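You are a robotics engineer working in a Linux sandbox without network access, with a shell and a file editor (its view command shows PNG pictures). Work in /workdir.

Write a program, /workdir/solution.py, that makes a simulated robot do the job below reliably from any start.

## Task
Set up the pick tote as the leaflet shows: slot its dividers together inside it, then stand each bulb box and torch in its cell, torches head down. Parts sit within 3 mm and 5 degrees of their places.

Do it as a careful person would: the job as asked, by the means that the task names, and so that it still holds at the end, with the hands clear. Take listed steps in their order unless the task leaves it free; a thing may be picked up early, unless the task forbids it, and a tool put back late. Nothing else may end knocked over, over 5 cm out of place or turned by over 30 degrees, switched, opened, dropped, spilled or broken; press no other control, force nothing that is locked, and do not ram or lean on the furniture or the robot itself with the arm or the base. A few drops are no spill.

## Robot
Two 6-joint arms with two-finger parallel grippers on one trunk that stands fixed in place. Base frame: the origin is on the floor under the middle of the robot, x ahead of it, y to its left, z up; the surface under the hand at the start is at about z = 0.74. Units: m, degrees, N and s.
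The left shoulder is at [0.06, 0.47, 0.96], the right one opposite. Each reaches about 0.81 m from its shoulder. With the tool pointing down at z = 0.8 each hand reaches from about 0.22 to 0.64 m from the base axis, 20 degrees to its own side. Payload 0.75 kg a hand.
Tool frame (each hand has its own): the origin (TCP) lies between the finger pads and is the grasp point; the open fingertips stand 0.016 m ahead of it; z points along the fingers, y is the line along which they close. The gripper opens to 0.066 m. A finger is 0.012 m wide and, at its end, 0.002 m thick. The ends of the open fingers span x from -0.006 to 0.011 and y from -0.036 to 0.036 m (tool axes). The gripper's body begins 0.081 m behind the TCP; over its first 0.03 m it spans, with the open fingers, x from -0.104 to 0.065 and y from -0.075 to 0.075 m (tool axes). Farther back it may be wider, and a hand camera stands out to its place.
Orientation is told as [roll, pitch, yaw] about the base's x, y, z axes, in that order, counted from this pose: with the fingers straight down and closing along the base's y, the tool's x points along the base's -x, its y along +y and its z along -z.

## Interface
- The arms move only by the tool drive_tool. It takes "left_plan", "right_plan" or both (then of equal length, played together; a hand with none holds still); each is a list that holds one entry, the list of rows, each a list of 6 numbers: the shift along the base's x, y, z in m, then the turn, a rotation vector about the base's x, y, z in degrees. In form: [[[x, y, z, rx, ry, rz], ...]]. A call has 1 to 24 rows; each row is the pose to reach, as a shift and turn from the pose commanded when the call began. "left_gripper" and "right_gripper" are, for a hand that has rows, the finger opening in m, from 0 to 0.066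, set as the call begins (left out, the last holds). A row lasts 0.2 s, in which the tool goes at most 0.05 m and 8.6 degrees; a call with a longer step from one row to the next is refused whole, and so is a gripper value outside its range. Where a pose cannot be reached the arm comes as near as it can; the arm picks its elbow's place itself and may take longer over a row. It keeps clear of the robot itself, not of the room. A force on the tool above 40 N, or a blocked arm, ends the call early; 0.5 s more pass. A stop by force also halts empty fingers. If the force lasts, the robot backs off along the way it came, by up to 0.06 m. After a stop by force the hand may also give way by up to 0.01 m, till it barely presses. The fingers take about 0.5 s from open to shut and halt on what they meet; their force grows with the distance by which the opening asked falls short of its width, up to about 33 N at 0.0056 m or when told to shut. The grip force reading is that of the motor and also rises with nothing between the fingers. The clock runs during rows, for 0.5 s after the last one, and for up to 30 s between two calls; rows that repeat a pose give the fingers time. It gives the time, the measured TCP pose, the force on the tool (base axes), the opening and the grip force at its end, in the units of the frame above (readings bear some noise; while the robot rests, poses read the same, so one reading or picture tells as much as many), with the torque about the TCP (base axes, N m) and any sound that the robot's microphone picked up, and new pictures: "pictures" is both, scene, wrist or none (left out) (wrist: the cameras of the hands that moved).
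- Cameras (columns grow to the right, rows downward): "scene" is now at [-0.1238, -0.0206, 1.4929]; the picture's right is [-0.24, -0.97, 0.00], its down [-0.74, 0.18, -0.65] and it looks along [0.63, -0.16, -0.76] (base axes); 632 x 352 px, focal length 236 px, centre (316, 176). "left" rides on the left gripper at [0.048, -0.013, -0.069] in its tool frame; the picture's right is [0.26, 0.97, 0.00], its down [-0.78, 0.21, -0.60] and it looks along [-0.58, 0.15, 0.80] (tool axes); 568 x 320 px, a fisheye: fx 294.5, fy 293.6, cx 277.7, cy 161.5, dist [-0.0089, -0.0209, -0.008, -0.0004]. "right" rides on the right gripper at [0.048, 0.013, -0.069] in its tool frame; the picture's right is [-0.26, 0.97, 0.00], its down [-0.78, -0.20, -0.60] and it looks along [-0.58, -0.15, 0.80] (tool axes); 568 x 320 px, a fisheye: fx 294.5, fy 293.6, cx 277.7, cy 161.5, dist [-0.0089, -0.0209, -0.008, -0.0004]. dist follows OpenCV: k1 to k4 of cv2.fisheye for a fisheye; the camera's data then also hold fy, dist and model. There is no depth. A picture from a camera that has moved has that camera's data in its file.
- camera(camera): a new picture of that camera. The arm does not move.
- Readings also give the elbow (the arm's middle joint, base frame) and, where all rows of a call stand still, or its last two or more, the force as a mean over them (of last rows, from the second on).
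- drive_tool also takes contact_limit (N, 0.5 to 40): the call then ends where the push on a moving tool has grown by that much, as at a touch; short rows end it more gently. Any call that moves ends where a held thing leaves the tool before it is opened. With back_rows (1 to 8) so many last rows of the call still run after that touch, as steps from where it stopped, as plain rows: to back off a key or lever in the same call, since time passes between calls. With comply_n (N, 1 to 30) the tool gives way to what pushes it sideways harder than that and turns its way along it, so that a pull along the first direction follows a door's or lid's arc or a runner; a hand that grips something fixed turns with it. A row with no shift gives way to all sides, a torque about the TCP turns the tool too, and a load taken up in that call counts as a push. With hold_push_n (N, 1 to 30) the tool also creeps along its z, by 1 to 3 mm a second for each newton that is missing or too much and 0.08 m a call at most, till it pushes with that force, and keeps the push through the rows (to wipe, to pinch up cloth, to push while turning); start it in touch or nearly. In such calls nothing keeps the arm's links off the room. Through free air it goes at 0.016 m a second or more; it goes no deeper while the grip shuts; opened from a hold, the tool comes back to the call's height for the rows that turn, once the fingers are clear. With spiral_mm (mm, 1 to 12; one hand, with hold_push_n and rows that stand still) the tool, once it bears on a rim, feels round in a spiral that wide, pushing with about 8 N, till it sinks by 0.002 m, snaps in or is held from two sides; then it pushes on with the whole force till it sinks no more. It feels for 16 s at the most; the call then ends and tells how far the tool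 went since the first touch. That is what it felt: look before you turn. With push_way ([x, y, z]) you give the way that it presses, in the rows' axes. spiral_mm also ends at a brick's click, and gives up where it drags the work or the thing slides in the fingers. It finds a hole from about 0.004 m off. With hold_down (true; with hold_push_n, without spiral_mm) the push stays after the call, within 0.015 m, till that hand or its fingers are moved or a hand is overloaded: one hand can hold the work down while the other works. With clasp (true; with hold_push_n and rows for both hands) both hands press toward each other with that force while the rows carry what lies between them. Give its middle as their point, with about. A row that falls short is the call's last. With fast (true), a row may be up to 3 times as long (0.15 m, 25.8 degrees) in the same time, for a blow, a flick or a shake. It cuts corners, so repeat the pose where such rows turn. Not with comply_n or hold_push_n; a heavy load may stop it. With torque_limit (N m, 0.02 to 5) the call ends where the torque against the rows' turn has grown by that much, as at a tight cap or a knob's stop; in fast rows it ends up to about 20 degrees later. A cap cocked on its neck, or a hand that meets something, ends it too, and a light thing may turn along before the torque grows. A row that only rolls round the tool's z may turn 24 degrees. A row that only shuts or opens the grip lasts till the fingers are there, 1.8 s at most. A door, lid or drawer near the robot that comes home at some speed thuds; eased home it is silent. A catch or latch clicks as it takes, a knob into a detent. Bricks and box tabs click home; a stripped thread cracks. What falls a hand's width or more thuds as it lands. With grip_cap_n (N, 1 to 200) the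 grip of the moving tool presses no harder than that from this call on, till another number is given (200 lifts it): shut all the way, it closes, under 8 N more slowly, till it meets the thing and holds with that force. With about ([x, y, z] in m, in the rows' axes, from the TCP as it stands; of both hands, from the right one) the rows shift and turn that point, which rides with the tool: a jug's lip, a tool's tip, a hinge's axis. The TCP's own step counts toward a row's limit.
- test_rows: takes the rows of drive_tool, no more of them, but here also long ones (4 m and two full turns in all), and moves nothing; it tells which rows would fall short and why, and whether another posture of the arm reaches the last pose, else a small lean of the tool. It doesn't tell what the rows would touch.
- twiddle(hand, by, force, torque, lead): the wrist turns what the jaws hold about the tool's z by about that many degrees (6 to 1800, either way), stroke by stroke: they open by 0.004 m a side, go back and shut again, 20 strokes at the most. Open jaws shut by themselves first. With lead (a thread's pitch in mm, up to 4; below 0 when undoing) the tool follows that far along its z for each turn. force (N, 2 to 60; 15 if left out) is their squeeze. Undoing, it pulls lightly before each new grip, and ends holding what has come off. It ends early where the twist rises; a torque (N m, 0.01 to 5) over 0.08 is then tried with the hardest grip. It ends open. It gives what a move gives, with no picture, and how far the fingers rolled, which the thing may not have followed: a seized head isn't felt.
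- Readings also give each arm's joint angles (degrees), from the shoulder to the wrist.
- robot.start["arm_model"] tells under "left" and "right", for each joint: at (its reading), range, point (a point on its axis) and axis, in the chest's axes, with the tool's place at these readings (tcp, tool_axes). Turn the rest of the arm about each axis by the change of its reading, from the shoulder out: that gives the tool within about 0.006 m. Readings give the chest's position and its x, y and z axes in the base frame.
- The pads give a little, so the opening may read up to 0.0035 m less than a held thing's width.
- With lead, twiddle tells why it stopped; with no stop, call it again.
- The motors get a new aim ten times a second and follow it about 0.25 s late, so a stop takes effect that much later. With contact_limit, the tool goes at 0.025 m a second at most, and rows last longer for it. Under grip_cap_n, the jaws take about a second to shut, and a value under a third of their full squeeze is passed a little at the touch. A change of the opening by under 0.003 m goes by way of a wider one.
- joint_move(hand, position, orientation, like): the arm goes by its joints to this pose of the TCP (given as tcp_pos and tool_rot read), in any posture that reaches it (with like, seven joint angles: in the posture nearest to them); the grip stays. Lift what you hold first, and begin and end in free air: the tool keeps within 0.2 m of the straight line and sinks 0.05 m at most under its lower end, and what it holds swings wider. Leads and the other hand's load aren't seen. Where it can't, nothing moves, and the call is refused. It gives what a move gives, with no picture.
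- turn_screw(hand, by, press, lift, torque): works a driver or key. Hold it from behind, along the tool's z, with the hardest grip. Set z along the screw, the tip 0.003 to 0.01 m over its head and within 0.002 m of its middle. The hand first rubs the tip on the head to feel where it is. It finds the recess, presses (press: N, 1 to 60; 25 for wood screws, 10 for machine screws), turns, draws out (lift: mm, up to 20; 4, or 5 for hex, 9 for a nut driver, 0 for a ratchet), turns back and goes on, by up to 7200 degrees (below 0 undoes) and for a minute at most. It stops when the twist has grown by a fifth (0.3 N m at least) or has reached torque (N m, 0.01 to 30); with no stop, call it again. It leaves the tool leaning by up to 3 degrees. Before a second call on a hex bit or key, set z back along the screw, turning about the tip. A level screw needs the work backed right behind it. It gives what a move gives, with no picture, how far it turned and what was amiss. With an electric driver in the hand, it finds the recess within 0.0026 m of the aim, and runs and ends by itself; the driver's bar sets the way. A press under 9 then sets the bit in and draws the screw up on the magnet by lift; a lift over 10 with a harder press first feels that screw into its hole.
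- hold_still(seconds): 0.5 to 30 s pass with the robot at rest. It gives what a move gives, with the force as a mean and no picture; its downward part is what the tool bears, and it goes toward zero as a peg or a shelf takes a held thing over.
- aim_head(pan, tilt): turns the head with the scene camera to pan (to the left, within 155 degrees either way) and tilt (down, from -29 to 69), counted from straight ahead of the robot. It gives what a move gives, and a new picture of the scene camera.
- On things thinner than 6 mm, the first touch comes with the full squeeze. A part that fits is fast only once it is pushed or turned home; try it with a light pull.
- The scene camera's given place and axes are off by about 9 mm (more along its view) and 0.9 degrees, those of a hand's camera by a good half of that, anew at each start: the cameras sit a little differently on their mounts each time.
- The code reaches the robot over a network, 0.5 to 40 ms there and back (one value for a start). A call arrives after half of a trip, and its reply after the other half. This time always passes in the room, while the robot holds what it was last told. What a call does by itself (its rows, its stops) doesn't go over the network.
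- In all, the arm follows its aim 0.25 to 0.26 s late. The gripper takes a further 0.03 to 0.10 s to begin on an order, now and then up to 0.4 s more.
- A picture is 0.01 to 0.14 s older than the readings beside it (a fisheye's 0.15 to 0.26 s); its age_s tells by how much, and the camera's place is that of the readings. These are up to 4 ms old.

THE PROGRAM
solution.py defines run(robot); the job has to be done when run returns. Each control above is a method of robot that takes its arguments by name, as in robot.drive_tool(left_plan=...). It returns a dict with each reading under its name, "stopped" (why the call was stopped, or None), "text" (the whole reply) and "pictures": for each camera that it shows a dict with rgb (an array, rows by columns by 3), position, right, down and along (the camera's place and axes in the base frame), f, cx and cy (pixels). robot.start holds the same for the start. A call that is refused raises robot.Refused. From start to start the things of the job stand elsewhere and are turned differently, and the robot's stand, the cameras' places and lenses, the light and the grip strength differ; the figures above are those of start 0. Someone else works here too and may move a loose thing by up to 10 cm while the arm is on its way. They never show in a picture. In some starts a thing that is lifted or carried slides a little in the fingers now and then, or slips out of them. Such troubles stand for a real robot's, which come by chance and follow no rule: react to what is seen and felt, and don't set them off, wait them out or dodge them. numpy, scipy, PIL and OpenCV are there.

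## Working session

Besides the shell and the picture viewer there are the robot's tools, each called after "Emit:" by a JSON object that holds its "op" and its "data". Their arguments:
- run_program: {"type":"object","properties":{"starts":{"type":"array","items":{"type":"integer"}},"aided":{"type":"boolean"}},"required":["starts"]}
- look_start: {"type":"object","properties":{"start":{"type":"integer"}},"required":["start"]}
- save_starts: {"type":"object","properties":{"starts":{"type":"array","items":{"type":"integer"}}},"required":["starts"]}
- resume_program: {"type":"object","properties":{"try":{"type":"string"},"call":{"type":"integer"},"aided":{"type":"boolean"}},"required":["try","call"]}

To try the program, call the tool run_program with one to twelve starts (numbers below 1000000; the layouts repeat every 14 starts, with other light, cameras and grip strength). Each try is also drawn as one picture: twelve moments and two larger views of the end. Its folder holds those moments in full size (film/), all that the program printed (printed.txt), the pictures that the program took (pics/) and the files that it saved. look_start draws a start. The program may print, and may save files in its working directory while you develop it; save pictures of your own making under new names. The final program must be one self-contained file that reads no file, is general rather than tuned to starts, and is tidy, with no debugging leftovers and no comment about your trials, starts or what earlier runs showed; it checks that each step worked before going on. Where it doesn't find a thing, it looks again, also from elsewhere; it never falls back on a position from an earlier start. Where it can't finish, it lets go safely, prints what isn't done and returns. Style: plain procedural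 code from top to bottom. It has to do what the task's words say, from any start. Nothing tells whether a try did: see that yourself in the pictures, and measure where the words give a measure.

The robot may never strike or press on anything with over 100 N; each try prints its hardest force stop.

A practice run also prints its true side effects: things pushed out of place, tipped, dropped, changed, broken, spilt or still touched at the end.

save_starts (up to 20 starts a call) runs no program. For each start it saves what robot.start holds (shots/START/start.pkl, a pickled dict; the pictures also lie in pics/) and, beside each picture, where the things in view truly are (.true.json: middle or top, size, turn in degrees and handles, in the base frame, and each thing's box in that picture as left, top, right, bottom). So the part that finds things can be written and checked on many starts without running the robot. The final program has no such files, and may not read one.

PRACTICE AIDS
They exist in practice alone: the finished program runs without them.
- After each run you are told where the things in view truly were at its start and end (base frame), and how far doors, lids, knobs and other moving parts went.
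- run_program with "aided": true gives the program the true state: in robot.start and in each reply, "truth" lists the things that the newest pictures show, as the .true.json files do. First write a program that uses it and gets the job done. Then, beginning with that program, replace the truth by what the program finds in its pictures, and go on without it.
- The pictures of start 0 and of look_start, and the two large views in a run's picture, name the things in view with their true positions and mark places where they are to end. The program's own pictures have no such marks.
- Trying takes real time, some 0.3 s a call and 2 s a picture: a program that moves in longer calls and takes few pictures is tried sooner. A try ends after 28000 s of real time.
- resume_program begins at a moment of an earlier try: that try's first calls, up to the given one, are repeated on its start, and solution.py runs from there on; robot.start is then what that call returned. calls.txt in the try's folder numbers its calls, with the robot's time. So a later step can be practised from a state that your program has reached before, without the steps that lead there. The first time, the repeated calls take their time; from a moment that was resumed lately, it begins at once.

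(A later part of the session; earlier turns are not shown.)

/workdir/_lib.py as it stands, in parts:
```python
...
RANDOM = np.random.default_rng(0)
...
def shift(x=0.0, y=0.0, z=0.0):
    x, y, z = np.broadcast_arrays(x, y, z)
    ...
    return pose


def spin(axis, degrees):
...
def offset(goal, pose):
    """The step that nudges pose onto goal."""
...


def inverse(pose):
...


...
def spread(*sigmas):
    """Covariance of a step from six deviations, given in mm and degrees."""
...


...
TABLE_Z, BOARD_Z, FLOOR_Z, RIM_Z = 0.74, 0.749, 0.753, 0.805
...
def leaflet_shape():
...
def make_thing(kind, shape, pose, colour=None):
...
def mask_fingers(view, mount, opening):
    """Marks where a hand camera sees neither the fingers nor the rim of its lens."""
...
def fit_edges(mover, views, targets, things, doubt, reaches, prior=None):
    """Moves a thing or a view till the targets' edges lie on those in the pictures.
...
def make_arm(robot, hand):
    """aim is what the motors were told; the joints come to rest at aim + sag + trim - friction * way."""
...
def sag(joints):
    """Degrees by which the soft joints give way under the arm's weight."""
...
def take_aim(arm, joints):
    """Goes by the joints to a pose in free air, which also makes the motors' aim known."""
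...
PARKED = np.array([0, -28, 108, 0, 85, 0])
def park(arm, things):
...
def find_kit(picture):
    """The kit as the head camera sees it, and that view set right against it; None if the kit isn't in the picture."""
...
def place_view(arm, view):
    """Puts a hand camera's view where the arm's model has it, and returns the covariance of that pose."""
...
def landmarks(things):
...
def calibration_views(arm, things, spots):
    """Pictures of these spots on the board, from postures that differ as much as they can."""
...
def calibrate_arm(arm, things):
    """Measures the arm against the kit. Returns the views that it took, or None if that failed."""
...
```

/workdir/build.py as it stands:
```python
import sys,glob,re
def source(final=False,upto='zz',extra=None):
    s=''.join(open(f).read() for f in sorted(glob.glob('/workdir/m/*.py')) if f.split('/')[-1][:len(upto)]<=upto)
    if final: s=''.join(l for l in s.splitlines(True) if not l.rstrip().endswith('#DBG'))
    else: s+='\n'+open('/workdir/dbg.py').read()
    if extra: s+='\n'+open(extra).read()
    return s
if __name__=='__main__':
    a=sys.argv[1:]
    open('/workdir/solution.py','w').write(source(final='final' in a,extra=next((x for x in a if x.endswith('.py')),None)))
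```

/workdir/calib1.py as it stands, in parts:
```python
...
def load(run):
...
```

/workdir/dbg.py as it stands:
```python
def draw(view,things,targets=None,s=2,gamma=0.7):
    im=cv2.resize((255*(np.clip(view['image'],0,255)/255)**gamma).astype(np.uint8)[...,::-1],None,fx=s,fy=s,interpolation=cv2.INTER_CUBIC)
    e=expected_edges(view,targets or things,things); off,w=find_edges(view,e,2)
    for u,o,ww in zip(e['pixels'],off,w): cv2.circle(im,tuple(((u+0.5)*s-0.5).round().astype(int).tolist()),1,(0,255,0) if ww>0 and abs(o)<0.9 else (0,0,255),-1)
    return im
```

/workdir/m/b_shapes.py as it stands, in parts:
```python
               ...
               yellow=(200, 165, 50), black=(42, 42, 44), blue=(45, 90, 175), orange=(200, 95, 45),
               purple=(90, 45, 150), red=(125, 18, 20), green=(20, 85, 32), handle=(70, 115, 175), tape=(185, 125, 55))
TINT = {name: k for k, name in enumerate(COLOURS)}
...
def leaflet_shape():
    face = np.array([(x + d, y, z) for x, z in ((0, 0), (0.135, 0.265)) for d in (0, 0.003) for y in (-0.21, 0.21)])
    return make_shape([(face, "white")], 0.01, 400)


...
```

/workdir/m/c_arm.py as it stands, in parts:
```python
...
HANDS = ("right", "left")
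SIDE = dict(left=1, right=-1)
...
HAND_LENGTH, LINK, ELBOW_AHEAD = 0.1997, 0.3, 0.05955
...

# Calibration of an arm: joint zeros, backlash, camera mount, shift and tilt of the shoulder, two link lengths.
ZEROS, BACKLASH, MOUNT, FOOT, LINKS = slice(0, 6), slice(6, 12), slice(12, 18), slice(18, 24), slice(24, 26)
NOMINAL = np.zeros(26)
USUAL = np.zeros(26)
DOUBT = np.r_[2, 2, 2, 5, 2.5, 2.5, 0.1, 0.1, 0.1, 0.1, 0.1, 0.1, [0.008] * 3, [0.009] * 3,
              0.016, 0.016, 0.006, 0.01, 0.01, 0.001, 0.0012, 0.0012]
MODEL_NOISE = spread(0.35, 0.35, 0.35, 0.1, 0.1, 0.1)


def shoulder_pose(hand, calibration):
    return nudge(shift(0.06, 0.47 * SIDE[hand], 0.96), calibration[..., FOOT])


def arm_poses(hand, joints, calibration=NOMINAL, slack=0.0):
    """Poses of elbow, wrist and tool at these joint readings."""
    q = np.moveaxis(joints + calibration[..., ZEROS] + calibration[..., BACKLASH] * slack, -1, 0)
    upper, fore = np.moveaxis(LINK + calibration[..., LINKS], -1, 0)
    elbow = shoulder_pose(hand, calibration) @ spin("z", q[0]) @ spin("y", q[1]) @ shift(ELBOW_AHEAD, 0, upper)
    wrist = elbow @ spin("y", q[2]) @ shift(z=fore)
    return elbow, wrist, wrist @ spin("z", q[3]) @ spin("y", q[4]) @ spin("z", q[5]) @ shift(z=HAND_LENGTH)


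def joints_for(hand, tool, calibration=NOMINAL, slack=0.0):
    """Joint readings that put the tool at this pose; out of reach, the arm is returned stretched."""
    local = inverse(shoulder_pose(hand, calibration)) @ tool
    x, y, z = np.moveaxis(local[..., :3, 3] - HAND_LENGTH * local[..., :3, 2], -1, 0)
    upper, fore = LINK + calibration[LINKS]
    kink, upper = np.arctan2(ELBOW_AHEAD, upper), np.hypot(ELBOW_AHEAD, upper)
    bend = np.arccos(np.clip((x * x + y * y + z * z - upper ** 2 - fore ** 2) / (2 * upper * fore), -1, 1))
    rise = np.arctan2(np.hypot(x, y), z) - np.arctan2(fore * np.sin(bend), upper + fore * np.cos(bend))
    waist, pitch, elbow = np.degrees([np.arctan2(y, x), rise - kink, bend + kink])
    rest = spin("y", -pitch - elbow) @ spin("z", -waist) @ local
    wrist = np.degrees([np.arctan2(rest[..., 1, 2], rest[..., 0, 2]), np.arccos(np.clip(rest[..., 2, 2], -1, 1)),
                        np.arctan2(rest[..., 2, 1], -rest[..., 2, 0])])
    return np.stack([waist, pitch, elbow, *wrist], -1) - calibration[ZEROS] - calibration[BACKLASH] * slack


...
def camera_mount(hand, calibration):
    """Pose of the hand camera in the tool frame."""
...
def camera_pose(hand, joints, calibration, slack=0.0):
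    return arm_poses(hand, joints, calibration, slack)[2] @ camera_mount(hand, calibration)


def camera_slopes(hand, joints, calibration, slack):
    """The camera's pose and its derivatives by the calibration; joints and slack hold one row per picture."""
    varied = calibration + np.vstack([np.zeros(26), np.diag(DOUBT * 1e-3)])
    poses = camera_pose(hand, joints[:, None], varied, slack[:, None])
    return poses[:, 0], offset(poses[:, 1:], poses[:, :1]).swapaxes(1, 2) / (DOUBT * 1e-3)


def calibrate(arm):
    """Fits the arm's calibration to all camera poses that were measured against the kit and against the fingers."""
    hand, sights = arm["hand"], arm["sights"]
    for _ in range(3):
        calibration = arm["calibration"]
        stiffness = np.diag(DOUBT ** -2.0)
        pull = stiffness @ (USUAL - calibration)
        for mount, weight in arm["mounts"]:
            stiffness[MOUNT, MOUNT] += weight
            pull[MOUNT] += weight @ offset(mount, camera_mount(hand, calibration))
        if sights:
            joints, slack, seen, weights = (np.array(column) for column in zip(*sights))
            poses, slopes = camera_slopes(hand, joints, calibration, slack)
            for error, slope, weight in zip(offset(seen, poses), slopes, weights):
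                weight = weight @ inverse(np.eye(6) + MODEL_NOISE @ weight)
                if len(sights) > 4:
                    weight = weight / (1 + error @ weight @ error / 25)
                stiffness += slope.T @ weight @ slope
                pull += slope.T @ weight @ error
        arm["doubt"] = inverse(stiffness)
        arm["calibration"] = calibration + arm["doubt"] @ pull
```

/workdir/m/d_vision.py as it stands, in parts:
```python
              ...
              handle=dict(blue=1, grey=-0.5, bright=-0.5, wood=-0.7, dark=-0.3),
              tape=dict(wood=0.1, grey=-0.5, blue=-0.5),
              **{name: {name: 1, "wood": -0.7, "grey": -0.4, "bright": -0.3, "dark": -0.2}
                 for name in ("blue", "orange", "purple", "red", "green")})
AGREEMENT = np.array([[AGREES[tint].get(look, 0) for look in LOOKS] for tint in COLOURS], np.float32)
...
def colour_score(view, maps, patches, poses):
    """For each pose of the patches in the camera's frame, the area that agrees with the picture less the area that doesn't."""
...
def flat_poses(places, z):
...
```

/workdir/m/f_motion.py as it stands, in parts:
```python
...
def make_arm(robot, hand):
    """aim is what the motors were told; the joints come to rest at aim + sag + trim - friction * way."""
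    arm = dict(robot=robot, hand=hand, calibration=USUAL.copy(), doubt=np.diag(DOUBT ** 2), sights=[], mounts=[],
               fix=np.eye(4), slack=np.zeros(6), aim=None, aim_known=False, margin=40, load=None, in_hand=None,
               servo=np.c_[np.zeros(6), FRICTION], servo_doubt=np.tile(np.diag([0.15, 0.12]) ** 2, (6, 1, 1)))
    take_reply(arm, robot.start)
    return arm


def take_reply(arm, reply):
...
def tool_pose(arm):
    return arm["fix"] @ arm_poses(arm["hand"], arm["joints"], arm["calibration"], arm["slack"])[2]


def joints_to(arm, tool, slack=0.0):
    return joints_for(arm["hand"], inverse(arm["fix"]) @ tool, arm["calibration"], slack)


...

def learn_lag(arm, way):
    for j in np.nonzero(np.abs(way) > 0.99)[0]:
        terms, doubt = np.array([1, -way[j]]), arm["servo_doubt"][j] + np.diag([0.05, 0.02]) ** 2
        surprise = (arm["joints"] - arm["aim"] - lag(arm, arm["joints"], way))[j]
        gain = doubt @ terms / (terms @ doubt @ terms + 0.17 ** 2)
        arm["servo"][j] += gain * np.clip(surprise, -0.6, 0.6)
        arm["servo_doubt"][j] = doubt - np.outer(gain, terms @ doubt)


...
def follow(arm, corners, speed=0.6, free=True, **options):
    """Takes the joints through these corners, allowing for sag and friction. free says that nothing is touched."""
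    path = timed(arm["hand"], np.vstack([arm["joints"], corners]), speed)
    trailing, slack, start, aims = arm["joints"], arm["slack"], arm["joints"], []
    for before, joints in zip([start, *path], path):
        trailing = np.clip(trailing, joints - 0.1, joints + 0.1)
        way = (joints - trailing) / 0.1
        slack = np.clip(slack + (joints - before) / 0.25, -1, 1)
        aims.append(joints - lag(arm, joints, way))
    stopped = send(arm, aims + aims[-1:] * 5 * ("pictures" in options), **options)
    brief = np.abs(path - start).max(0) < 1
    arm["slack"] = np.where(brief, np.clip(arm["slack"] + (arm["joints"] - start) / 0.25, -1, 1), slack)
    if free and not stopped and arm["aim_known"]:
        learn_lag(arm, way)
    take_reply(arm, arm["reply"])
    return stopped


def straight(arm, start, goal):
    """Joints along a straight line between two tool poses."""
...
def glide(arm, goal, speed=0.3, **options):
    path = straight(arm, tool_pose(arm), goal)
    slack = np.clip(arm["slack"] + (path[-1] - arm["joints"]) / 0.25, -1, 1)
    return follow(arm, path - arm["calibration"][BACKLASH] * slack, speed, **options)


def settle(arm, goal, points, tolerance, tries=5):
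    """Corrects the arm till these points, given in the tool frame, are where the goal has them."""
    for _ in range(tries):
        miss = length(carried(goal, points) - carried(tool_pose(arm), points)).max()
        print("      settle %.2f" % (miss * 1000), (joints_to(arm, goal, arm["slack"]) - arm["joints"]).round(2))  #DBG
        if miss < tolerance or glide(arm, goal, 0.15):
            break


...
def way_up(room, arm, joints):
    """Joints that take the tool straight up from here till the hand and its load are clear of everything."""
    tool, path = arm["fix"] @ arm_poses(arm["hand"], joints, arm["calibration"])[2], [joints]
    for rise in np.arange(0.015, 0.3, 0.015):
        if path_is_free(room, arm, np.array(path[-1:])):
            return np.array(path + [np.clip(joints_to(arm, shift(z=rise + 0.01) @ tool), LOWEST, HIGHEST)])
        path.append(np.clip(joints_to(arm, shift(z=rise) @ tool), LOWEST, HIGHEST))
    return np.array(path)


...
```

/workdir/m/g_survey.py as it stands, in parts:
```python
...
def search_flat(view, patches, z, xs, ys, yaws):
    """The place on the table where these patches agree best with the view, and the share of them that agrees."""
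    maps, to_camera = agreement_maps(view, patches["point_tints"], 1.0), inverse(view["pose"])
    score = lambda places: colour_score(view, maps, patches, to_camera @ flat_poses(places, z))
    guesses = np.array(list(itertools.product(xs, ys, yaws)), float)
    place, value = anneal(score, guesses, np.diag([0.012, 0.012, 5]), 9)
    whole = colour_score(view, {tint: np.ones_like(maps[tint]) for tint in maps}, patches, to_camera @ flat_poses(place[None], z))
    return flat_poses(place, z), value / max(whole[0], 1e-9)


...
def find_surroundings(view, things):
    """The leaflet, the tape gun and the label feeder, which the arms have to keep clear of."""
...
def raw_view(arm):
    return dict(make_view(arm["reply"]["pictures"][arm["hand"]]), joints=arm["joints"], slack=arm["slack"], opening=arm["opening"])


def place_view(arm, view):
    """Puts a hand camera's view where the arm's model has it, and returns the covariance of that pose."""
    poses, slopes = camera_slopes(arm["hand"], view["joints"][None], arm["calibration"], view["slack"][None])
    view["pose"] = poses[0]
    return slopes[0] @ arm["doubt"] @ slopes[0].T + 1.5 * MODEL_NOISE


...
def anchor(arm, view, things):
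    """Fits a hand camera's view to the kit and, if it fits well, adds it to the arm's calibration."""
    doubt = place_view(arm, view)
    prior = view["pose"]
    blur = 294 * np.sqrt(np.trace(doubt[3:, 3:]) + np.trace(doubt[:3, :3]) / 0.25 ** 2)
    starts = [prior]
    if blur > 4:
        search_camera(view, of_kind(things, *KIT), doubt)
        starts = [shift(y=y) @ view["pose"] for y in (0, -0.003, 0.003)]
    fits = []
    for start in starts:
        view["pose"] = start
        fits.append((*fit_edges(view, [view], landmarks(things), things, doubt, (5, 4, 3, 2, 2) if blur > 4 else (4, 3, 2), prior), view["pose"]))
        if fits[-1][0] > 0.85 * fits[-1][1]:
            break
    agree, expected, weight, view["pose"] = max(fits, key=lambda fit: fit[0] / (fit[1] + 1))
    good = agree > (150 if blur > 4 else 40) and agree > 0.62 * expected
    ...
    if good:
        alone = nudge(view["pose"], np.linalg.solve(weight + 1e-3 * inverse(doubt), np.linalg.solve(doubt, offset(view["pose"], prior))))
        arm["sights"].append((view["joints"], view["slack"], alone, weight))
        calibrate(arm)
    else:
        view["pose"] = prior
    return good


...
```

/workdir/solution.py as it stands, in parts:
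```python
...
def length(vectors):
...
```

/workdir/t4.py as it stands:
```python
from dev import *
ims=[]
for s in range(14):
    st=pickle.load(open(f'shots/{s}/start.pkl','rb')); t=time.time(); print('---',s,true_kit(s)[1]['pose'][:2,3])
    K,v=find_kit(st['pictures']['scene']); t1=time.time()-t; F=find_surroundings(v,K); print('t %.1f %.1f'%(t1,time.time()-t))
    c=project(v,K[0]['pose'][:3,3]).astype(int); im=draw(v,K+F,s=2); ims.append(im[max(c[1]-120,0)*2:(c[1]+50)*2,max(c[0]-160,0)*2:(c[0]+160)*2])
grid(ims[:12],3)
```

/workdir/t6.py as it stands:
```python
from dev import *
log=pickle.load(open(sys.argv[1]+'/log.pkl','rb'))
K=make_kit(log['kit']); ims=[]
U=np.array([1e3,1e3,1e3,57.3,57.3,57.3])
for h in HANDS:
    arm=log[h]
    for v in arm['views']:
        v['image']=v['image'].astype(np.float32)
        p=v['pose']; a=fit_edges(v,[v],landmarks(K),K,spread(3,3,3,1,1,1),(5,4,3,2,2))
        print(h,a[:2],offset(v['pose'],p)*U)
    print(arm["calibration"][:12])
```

```bash
cd /workdir && sed -i 's/print(oldcal(0,h).round(3)); print(arm\[.calibration.\].round(3))/print(arm["calibration"][:12])/; s/v\[.joints.\].round(1),v\[.slack.\].round(1),a/a/; s/, np.sqrt(np.diag(inverse(a\[2\])))\*U//; /for j,s,seen/,+1d' t6.py; for r in runs/009_start*; do grep -E "^(kit|leaf|gun|feed|fing)|False" $r/printed.txt; python3 t6.py $r; done
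```

```text
kit [ 0.4488 -0.0711  0.749 ] -0.27173829363171115 0.7082616426883034
leaflet [ 0.7209 -0.0638  0.74  ] -8.153693815030838 0.5732973497051002
gun [ 0.6722 -0.598   0.74  ] 4.314370456997831 0.19854685005839226
feeder [0.5735 0.4788 0.74  ] -4.78212436976602 0.3057056763770995
fingers right 156 156 [ 1.12  3.63 -1.05  0.13  0.07 -0.04]
   anchor right blur 2.8 [(136, 578)] [ 0.32  0.48 -0.32 -0.05  0.06  0.09] False
   anchor right blur 3.1 [(32, 192)] [-0.06 -0.13 -0.24 -0.02 -0.   -0.01] False
fingers left 156 156 [-2.41 -0.76  2.66 -0.   -0.31 -0.08]
right (422, 521) [-0.07 -0.33 -0.33 -0.27  0.26 -0.41]
right (608, 725) [-0.04 -0.21 -0.45  0.1  -0.01 -0.32]
right (314, 361) [-0.07  0.89 -0.15 -0.24 -0.14  0.01]
right (444, 552) [ 0.23 -0.49 -0.49  0.06 -0.1   0.34]
right (640, 705) [-0.12 -0.39 -0.1   0.02  0.1   0.05]
right (166, 188) [ 0.45 -0.16 -0.82  0.   -0.06  0.28]
right (204, 249) [ 0.7   1.51  0.56 -0.06 -0.2   0.13]
[-3.28 -0.31  0.12  9.76 -2.49 -1.54 -0.02  0.03  0.    0.04  0.   -0.01]
left (571, 680) [-0.14  0.03  0.27 -0.03 -0.01 -0.05]
left (443, 580) [-0.27 -0.07 -0.3  -0.03 -0.05  0.07]
left (389, 459) [-0.48  0.23 -0.6  -0.11 -0.22 -0.04]
left (508, 642) [ 0.25  0.74  0.17 -0.    0.03 -0.13]
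left (450, 485) [-0.15 -0.05 -0.2   0.08 -0.06 -0.04]
left (242, 363) [-0.11 -0.75  0.91 -0.02  0.11  0.16]
left (529, 803) [-0.14 -0.57  1.2   0.09  0.17  0.12]
[ 0.26  0.22 -0.12 -1.5   0.29  2.79 -0.    0.01 -0.    0.01 -0.    0.01]
kit [ 0.4073 -0.1428  0.749 ] -0.8404854938675697 0.70344098181889
leaflet [ 0.7291 -0.2209  0.74  ] -20.40229898001209 0.5401967078878426
gun [ 0.6246 -0.6756  0.74  ] 4.346393095831676 0.2297898869378871
feeder [0.5381 0.4048 0.74  ] -9.162047949121241 0.31175475087912535
fingers right 156 156 [-10.6   -5.77  11.87   0.22   0.2    0.04]
fingers left 156 156 [-1.01  2.49  7.21 -0.3  -0.15  0.18]
right (314, 369) [ 0.26  0.58  0.15 -0.01  0.15 -0.01]
right (441, 537) [-0.13  0.37  0.05 -0.18  0.1   0.  ]
right (504, 569) [-0.73 -0.53  0.35  0.03 -0.2  -0.02]
right (427, 554) [ 0.39 -0.5  -0.26  0.21 -0.16  0.16]
right (235, 326) [-0.29  0.23  0.04 -0.12 -0.11 -0.01]
right (176, 197) [ 0.31  0.12  0.39  0.05  0.09 -0.01]
right (313, 373) [-0.21  0.52 -0.3   0.04  0.   -0.18]
[-0.68  0.51 -0.32 -0.51 -2.92  3.98 -0.01  0.   -0.    0.02  0.    0.04]
left (525, 640) [-0.12  0.15  0.19  0.01  0.03 -0.01]
left (376, 483) [ 0.3   0.32 -0.3   0.01  0.17  0.1 ]
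left (585, 668) [-0.15 -0.09 -0.03 -0.1  -0.09  0.01]
left (519, 658) [ 0.66  0.61 -0.55 -0.11  0.01 -0.12]
left (618, 680) [-0.78 -0.29 -0.37 -0.04 -0.14 -0.04]
left (359, 495) [-0.77  1.36  1.29  0.04  0.03 -0.03]
left (415, 536) [ 0.46  0.25  0.21  0.06  0.1  -0.06]
[-0.23 -0.17  0.05 -1.87 -2.44  2.1   0.02  0.01  0.   -0.02  0.   -0.04]
```

```bash
cd /workdir && cat > x3.py <<'EOF'
import pickle,time,io,contextlib
def run(robot):
    arms={h:make_arm(robot,h) for h in HANDS}
    for arm in arms.values(): take_aim(arm,PARKED.astype(float))
    out={}
    with contextlib.redirect_stdout(io.StringIO()):
        r=robot.aim_head(pan=0,tilt=48)
        things,view=find_kit(r['pictures']['scene'])
        x,y=things[0]['pose'][:2,3]
        things.append(make_thing('leaflet',leaflet_shape(),shift(x+0.2,y,TABLE_Z)))
        for h,arm in arms.items():
            views=calibrate_arm(arm,things); arm['margin']=40
            more=calibration_views(arm,things,[(0.02,0.04*SIDE[h],0.26)]*26+RANDOM.normal(0,0.03,(26,3)))
            out[h]=[]
            for v in views+more:
                mask_fingers(v,camera_mount(h,arm['calibration']),0.066); place_view(arm,v)
                a=fit_edges(v,[v],landmarks(things),things,spread(5,5,5,2,2,2),(7,5,4,3,2,2))
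                out[h].append((v['joints'],v['slack'],v['pose'],a[2],a[0],a[1]))
            out[h,'cal']=arm['calibration']; out[h,'mounts']=arm['mounts']
            park(arm,things)
    pickle.dump(out,open('log.pkl','wb'))
EOF
python3 build.py x3.py
cat > t7.py <<'EOF'
from dev import *
import glob
from scipy.optimize import least_squares
U=np.array([1e3,1e3,1e3,57.3,57.3,57.3])
def model(h,Q,S,x,fam):
    c=x[:26].copy(); e=x[26:]; q=Q.copy(); c[6:12]=0; k=0
    if 'slack' in fam: q=q+x[6:12]*S
    if 'gain' in fam: q=q+e[0:6]*np.radians(Q)
    if 'ecc' in fam: q=q+e[6:12]*np.sin(np.radians(Q))+e[12:18]*np.cos(np.radians(Q))
    if 'ecc2' in fam: q=q+e[6:12]*np.sin(np.radians(2*Q))+e[12:18]*np.cos(np.radians(2*Q))
    if 'sag' in fam: q=q+e[18:24]*sag(Q)
    if 'dh' in fam:
        q=np.moveaxis(q+c[:6],-1,0)
        el=shoulder_pose(h,c)@spin('z',q[0])@spin('x',e[24])@spin('y',q[1])@shift(ELBOW_AHEAD,e[25]/1e3,LINK+c[24])@spin('x',e[26])@spin('z',e[27])
        w=el@spin('y',q[2])@shift(e[28]/1e3,0,LINK+c[25])@spin('x',e[29])@spin('z',q[3])@spin('x',e[30])@shift(e[31]/1e3)@spin('y',q[4])@spin('x',e[32])@shift(e[33]/1e3,e[34]/1e3)@spin('z',q[5])@shift(z=HAND_LENGTH)
        return w@camera_mount(h,c)
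    return camera_pose(h,q,c)
for f in sorted(glob.glob(sys.argv[1]+'*/log.pkl')):
  log=pickle.load(open(f,'rb'))
  for h in HANDS:
    d=[a for a in log[h] if a[4]>0.65*a[5] and a[4]>150]; Q,S,P,W=(np.array([a[i] for a in d]) for i in range(4))
    R=np.array([np.linalg.cholesky(inverse(inverse(w)+spread(.2,.2,.2,.05,.05,.05))).T for w in W])
    line=f[5:17]+h+' n=%d '%len(d)
    for fam in ([],['slack'],['gain'],['ecc'],['ecc2'],['sag'],['dh'],['ecc','dh','sag']):
        D=np.r_[DOUBT,np.full(35,0.7)]
        def res(z): return np.r_[np.einsum('nij,nj->ni',R,offset(P,model(h,Q,S,z*D,fam))).ravel(),z]
        r=least_squares(res,np.r_[log[h,'cal'],np.zeros(35)]/D); e=offset(P,model(h,Q,S,r.x*D,fam))*U
        print(line,fam,'chi2 %.0f'%(2*r.cost),'rms %.2f mm %.2f deg'%(np.sqrt((e[:,:3]**2).mean()),np.sqrt((e[:,3:]**2).mean())),(r.x*D)[32:44] if fam in(['ecc'],['ecc2']) else (r.x*D)[26:32] if fam==['gain'] else '')
EOF
```

```text
(no output)
```

Emit:
{"op": "run_program", "data": {"starts": [0,21]}}

```text
start 0: the program ran to its end; ended at 389 s after 96 calls; force stops 0; side effects: none; picture: runs/010_start0/film.png
truly, at the start (base frame, m): long divider middle [0.343, -0.08, 0.774], turned -90.0 degrees; short divider middle [0.383, 0.125, 0.774], turned -90.0 degrees; short divider middle [0.458, 0.125, 0.774], turned -90.0 degrees; short divider middle [0.533, 0.125, 0.774], turned -90.0 degrees; candle bulb box middle [0.379, -0.261, 0.796], turned 159.0 degrees; candle bulb box middle [0.32, 0.166, 0.796], turned -107.0 degrees; oven bulb box middle [0.385, 0.263, 0.796], turned -165.0 degrees; fridge bulb box middle [0.618, -0.317, 0.792], turned -123.0 degrees; red pocket torch middle [0.491, -0.394, 0.805], turned 166.0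 degrees; green pocket torch middle [0.455, -0.326, 0.805], turned -179.0 degrees; green pocket torch middle [0.397, -0.579, 0.757], turned 155.0 degrees; red pocket torch middle [0.569, -0.191, 0.805], turned -176.0 degrees; pick tote middle [0.466, -0.08, 0.777], turned -90.0 degrees; tote kit board middle [0.443, -0.08, 0.751], turned -90.0 degrees
truly, at the end (base frame, m): long divider middle [0.343, -0.08, 0.774], turned -90.0 degrees; short divider middle [0.383, 0.125, 0.774], turned -90.0 degrees; short divider middle [0.458, 0.125, 0.774], turned -90.0 degrees; short divider middle [0.533, 0.125, 0.774], turned -90.0 degrees; candle bulb box middle [0.379, -0.261, 0.796], turned 159.0 degrees; candle bulb box middle [0.32, 0.166, 0.796], turned -107.0 degrees; oven bulb box middle [0.385, 0.263, 0.796], turned -165.0 degrees; fridge bulb box middle [0.618, -0.317, 0.792], turned -123.0 degrees; red pocket torch middle [0.491, -0.394, 0.805], turned 166.0 degrees; green pocket torch middle [0.455, -0.326, 0.805], turned -179.0 degrees; green pocket torch middle [0.397, -0.579, 0.757], turned 155.0 degrees; red pocket torch middle [0.569, -0.191, 0.805], turned -176.0 degrees; shipping label middle [0.543, 0.465, 0.815], turned -90.0 degrees; label feeder middle [0.569, 0.465, 0.777], turned -90.0 degrees

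start 21: the program ran to its end; ended at 424 s after 100 calls; force stops 0; side effects: none; picture: runs/010_start21/film.png
truly, at the start (base frame, m): long divider middle [0.293, -0.13, 0.774], turned -90.0 degrees; short divider middle [0.333, 0.075, 0.774], turned -90.0 degrees; short divider middle [0.408, 0.075, 0.774], turned -90.0 degrees; short divider middle [0.483, 0.075, 0.774], turned -90.0 degrees; candle bulb box middle [0.59, -0.179, 0.761], turned -97.0 degrees; candle bulb box middle [0.303, 0.24, 0.796], turned -101.0 degrees; oven bulb box middle [0.395, 0.356, 0.761], turned -16.0 degrees; fridge bulb box middle [0.293, -0.427, 0.796], turned -23.0 degrees; red pocket torch middle [0.509, -0.624, 0.757], turned -5.0 degrees; green pocket torch middle [0.604, -0.127, 0.772], turned -77.0 degrees; green pocket torch middle [0.326, -0.343, 0.805], turned 69.0 degrees; red pocket torch middle [0.589, -0.469, 0.796], turned -37.0 degrees; pick tote middle [0.415, -0.13, 0.777], turned -90.0 degrees; tote kit board middle [0.393, -0.13, 0.751], turned -90.0 degrees; shipping label middle [0.493, 0.415, 0.815], turned -90.0 degrees; label feeder middle [0.519, 0.415, 0.777], turned -90.0 degrees
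truly, at the end (base frame, m): long divider middle [0.293, -0.13, 0.774], turned -90.0 degrees; short divider middle [0.333, 0.075, 0.774], turned -90.0 degrees; short divider middle [0.408, 0.075, 0.774], turned -90.0 degrees; short divider middle [0.483, 0.075, 0.774], turned -90.0 degrees; candle bulb box middle [0.59, -0.179, 0.761], turned -97.0 degrees; candle bulb box middle [0.303, 0.24, 0.796], turned -101.0 degrees; oven bulb box middle [0.395, 0.356, 0.761], turned -16.0 degrees; fridge bulb box middle [0.293, -0.427, 0.796], turned -23.0 degrees; red pocket torch middle [0.509, -0.624, 0.757], turned -5.0 degrees; green pocket torch middle [0.604, -0.127, 0.772], turned -77.0 degrees; green pocket torch middle [0.326, -0.343, 0.805], turned 69.0 degrees; red pocket torch middle [0.589, -0.469, 0.796], turned -37.0 degrees; shipping label middle [0.493, 0.415, 0.815], turned -90.0 degrees; label feeder middle [0.519, 0.415, 0.777], turned -90.0 degrees
```

```bash
cd /workdir && python3 t7.py runs/010
```

```text
010_start0/lright n=29  [] chi2 977 rms 0.77 mm 0.22 deg 
010_start0/lright n=29  ['slack'] chi2 969 rms 0.76 mm 0.21 deg 
010_start0/lright n=29  ['gain'] chi2 935 rms 0.77 mm 0.21 deg [ 0.01  0.45  0.37  0.07  0.1  -0.03]
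010_start0/lright n=29  ['ecc'] chi2 870 rms 0.75 mm 0.21 deg [ 0.25  0.79 -0.36  0.11  0.11 -0.04  0.16  0.55 -0.4   0.35 -0.02 -0.11]
010_start0/lright n=29  ['ecc2'] chi2 840 rms 0.76 mm 0.20 deg [ 0.13  0.32 -0.12  0.01  0.07  0.15 -0.04  0.04  0.16  0.06 -0.01 -0.14]
010_start0/lright n=29  ['sag'] chi2 955 rms 0.80 mm 0.22 deg 
010_start0/lright n=29  ['dh'] chi2 327 rms 0.64 mm 0.14 deg 
010_start0/lright n=29  ['ecc', 'dh', 'sag'] chi2 229 rms 0.58 mm 0.12 deg 
010_start0/lleft n=30  [] chi2 116 rms 0.38 mm 0.09 deg 
010_start0/lleft n=30  ['slack'] chi2 110 rms 0.38 mm 0.09 deg 
010_start0/lleft n=30  ['gain'] chi2 104 rms 0.36 mm 0.09 deg [ 0.12  0.04  0.07  0.04  0.01 -0.02]
010_start0/lleft n=30  ['ecc'] chi2 98 rms 0.36 mm 0.09 deg [ 0.02  0.13 -0.01  0.03  0.03 -0.04  0.16  0.15 -0.09 -0.02 -0.02 -0.04]
010_start0/lleft n=30  ['ecc2'] chi2 101 rms 0.37 mm 0.09 deg [-0.04  0.06 -0.03 -0.    0.01 -0.03  0.08  0.04  0.01  0.   -0.01 -0.02]
010_start0/lleft n=30  ['sag'] chi2 115 rms 0.37 mm 0.09 deg 
010_start0/lleft n=30  ['dh'] chi2 106 rms 0.35 mm 0.09 deg 
010_start0/lleft n=30  ['ecc', 'dh', 'sag'] chi2 92 rms 0.34 mm 0.08 deg 
010_start21/right n=31  [] chi2 322 rms 0.81 mm 0.15 deg 
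010_start21/right n=31  ['slack'] chi2 282 rms 0.78 mm 0.14 deg 
010_start21/right n=31  ['gain'] chi2 306 rms 0.79 mm 0.15 deg [0.05 0.16 0.15 0.08 0.13 0.01]
010_start21/right n=31  ['ecc'] chi2 292 rms 0.78 mm 0.14 deg [ 0.1   0.22 -0.01  0.07  0.14  0.01  0.02 -0.15 -0.29 -0.18 -0.14 -0.01]
010_start21/right n=31  ['ecc2'] chi2 263 rms 0.76 mm 0.14 deg [ 0.09  0.1  -0.2   0.03 -0.07 -0.03 -0.05 -0.05  0.06 -0.05 -0.15  0.  ]
010_start21/right n=31  ['sag'] chi2 315 rms 0.79 mm 0.15 deg 
010_start21/right n=31  ['dh'] chi2 256 rms 0.77 mm 0.15 deg 
010_start21/right n=31  ['ecc', 'dh', 'sag'] chi2 226 rms 0.75 mm 0.14 deg 
010_start21/left n=27  [] chi2 151 rms 0.55 mm 0.09 deg 
010_start21/left n=27  ['slack'] chi2 142 rms 0.53 mm 0.08 deg 
010_start21/left n=27  ['gain'] chi2 130 rms 0.50 mm 0.08 deg [ 0.18  0.39  0.24 -0.09 -0.05 -0.01]
010_start21/left n=27  ['ecc'] chi2 128 rms 0.50 mm 0.08 deg [ 0.23  0.29  0.   -0.14  0.02 -0.02  0.08 -0.2  -0.22  0.08  0.11 -0.04]
010_start21/left n=27  ['ecc2'] chi2 135 rms 0.52 mm 0.08 deg [ 0.01  0.05 -0.06 -0.09  0.06 -0.    0.09 -0.09 -0.    0.03  0.05 -0.01]
010_start21/left n=27  ['sag'] chi2 144 rms 0.55 mm 0.09 deg 
010_start21/left n=27  ['dh'] chi2 124 rms 0.51 mm 0.08 deg 
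010_start21/left n=27  ['ecc', 'dh', 'sag'] chi2 102 rms 0.43 mm 0.07 deg 
```

```bash
cd /workdir && sed -i "s/for fam in (.*/for fam in (['dh'],):/; s/(r.x\*D)\[32:44\] if.*/(r.x*D)[50:61],(r.x*D)[:6])/; s/np.full(35,0.7)/np.full(35,3.0)/" t7.py && python3 t7.py runs/010; python3 -c "
import pickle
s=pickle.load(open('shots/0/start.pkl','rb'))
for j in s['arm_model']['right']['joints'] if 'joints' in s['arm_model']['right'] else s['arm_model']['right'].items(): print(j)"
```

```text
010_start0/lright n=29  ['dh'] chi2 320 rms 0.63 mm 0.14 deg [ 0.89 -1.06  0.22 -0.09  1.26  1.02 -0.33 -1.05  0.23  0.18 -0.02] [-2.91 -0.32 -0.06  9.27 -2.16 -1.71]
010_start0/lleft n=30  ['dh'] chi2 104 rms 0.35 mm 0.09 deg [-0.16 -1.27  0.1   0.03  0.11  0.02  0.04 -0.16  0.05  0.47  0.6 ] [ 0.27 -0.03 -0.08 -1.39  0.34  2.48]
010_start21/right n=31  ['dh'] chi2 253 rms 0.76 mm 0.14 deg [-0.2  -0.6  -0.04  0.02 -0.38 -0.06 -0.1  -0.77 -0.16  0.67 -0.05] [ 0.91  0.38 -0.38 -0.4  -2.86  3.41]
010_start21/left n=27  ['dh'] chi2 123 rms 0.50 mm 0.08 deg [-0.27 -1.05  0.05  0.04  0.35 -0.09  0.03 -0.72  0.08  0.49  0.23] [ 1.46 -0.58  0.23 -1.61 -2.5   2.21]
('at', [40.59, 7.69, 0.0, 85.84, -0.11, 87.59, 40.23])
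('range', [[-175.0, 175.0], [-104.0, 70.0], [0.0, 0.0], [2.0, 178.0], [-175.0, 175.0], [-105.0, 126.0], [-175.0, 175.0]])
('point', [[0.06, -0.47, -0.048], [0.06, -0.47, 0.0], [0.06, -0.47, 0.0], [0.1353, -0.4055, 0.2893], [0.2869, -0.2756, 0.277], [0.3627, -0.2107, 0.2709], [0.3613, -0.2121, 0.1662]])
('axis', [[0.0, 0.0, 1.0], [-0.6506, 0.7594, 0.0], [0.0, 0.0, 0.0], [-0.6506, 0.7594, 0.0], [0.7579, 0.6494, -0.0615], [-0.6507, 0.7593, -0.002], [-0.0135, -0.0142, -0.9998]])
('slides', [False, False, False, False, False, False, False])
('tcp', [0.3601, -0.2135, 0.0712])
('tool_axes', [[-0.9999, -0.0056, 0.0128], [-0.0058, 0.9999, -0.0141], [-0.0127, -0.0142, -0.9998]])
```

```bash
cd /workdir && python3 - <<'EOF'
import re
def sub(f,pairs):
    s=open(f).read()
    for a,b in pairs:
        assert a in s,(f,a)
        s=s.replace(a,b)
    open(f,'w').write(s)
sub('m/c_arm.py',[
("joint zeros, backlash, camera","joint zeros, camera"),
("ZEROS, BACKLASH, MOUNT, FOOT, LINKS = slice(0, 6), slice(6, 12), slice(12, 18), slice(18, 24), slice(24, 26)","ZEROS, MOUNT, FOOT, LINKS = slice(0, 6), slice(6, 12), slice(12, 18), slice(18, 20)"),
("NOMINAL = np.zeros(26)\nUSUAL = np.zeros(26)\n","NOMINAL = np.zeros(20)\n"),
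(" 0.1, 0.1, 0.1, 0.1, 0.1, 0.1, [0.008] * 3, [0.009] * 3,\n              0.016"," [0.008] * 3, [0.009] * 3, 0.016"),
("spread(0.35, 0.35, 0.35, 0.1, 0.1, 0.1)","spread(0.6, 0.6, 0.6, 0.18, 0.18, 0.18)"),
(", slack=0.0)",")"),(" + calibration[..., BACKLASH] * slack",""),(" - calibration[BACKLASH] * slack",""),
("calibration, slack)","calibration)"),("; joints and slack hold one row per picture",", for one row of joints per picture"),
("np.zeros(26)","NOMINAL"),(", slack[:, None]",""),("stiffness @ (USUAL - calibration)","-stiffness @ calibration"),("joints, slack, seen","joints, seen")])
sub('m/f_motion.py',[
("USUAL.copy()","NOMINAL"),("slack=np.zeros(6), ",""),(', arm["slack"])[2]',')[2]'),("tool, slack=0.0)","tool)"),('arm["calibration"], slack)','arm["calibration"])'),
('''    trailing, slack, start, aims = arm["joints"], arm["slack"], arm["joints"], []
    for before, joints in zip([start, *path], path):''','''    trailing, aims = arm["joints"], []
    for joints in path:'''),
('        slack = np.clip(slack + (joints - before) / 0.25, -1, 1)\n',''),
('''    brief = np.abs(path - start).max(0) < 1
    arm["slack"] = np.where(brief, np.clip(arm["slack"] + (arm["joints"] - start) / 0.25, -1, 1), slack)
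''',''),
('        learn_lag(arm, way)\n    take_reply(arm, arm["reply"])\n','        learn_lag(arm, way)\n'),
('''    path = straight(arm, tool_pose(arm), goal)
    slack = np.clip(arm["slack"] + (path[-1] - arm["joints"]) / 0.25, -1, 1)
    return follow(arm, path - arm["calibration"][BACKLASH] * slack, speed, **options)''','''    return follow(arm, straight(arm, tool_pose(arm), goal), speed, **options)'''),
('goal, arm["slack"])','goal)'),('* 5 * ("pictures"','* 3 * ("pictures"')])
sub('m/g_survey.py',[("USUAL.copy()","NOMINAL"),("USUAL","NOMINAL"),(' slack=arm["slack"],',''),(', view["slack"][None]',''),(' view["slack"],',''),
('''    score = lambda places: colour_score(view, maps, patches, to_camera @ flat_poses(places, z))
''','''
    def score(places, maps=maps):
        poses = to_camera @ flat_poses(places, z)
        return colour_score(view, maps, patches, poses) / length(poses[:, :3, 3]) ** 2

'''),
('''    whole = colour_score(view, {tint: np.ones_like(maps[tint]) for tint in maps}, patches, to_camera @ flat_poses(place[None], z))
''','''    whole = score(place[None], {tint: np.ones_like(maps[tint]) for tint in maps})
''')])
sub('m/b_shapes.py',[('tape=(185, 125, 55))','tape=(185, 125, 55),\n               paper=(215, 215, 210))'),('[(face, "white")]','[(face, "paper")]')])
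sub('m/d_vision.py',[('              tape=dict(wood=0.1, grey=-0.5, blue=-0.5),\n','              tape=dict(wood=0.1, grey=-0.5, blue=-0.5),\n              paper=dict(bright=1, grey=-0.3, wood=-1, dark=-0.3),\n')])
EOF
grep -n "slack\|USUAL" m/*.py
cat >> dbg.py <<'EOF'
import builtins,pickle,time,os
if os.path.exists('solution.py') and 'runs' in os.getcwd():
    _log=open('dbg.txt','w',buffering=1)
    def print(*a,**k): builtins.print(*a,file=_log,**k)
np.set_printoptions(precision=2,suppress=True,linewidth=190)
U=np.array([1e3,1e3,1e3,57.3,57.3,57.3])
def slim(v): return {k:(v[k].astype(np.float16) if k=='image' else v[k]) for k in v if k not in('looks','depth')}
EOF
cat > x1.py <<'EOF'
def run(robot):
    arms={h:make_arm(robot,h) for h in HANDS}
    for arm in arms.values(): take_aim(arm,PARKED.astype(float))
    r=robot.aim_head(pan=0,tilt=48)
    log=dict(scene=r['pictures']['scene'])
    things,view=find_kit(r['pictures']['scene'])
    log['sv']=slim(view)
    x,y=things[0]['pose'][:2,3]
    things+=find_surroundings(view,things)
    for h,arm in arms.items():
        views=calibrate_arm(arm,things)
        print(h,views is not None)
        log[h]=dict(views=[slim(v) for v in views or []],**{k:arm[k] for k in arm if k not in('robot','reply')})
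        park(arm,things)
    log['kit']=things[0]['pose']
    pickle.dump(log,open('log.pkl','wb'))
EOF
python3 build.py x1.py; python3 t4.py | grep -A0 leaflet
```

```text
leaflet [ 0.72 -0.05  0.74] -12.115810524776315 0.4471520590228348
--
leaflet [ 0.64 -0.11  0.74] 3.562248727460915 0.4178510083110606
--
leaflet [0.71 0.04 0.74] -3.092751674613565 0.44482860654357825
--
leaflet [0.71 0.04 0.74] -9.955036703512798 0.4198919452261543
--
leaflet [0.72 0.03 0.74] 9.08598034350775 0.3424105084514831
--
leaflet [ 0.65 -0.12  0.74] -17.863297260859586 0.13812141482782989
--
leaflet [ 0.69 -0.18  0.74] 5.078823073085127 0.35162540760664807
--
leaflet [ 0.67 -0.23  0.74] -5.306379717161486 0.026143245915310365
--
leaflet [ 0.78 -0.08  0.74] -10.816623821971854 0.1811695280797637
--
leaflet [ 0.65 -0.18  0.74] -7.577359270795241 0.2988073407157467
--
leaflet [0.75 0.04 0.74] 10.42611858264496 0.3786143986108505
--
leaflet [0.71 0.02 0.74] 27.49750631080962 0.3035188830427104
--
leaflet [0.77 0.12 0.74] 10.563653247789007 0.3986940827364729
--
leaflet [ 0.73 -0.17  0.74] 5.34261767240403 0.262243062912142
```

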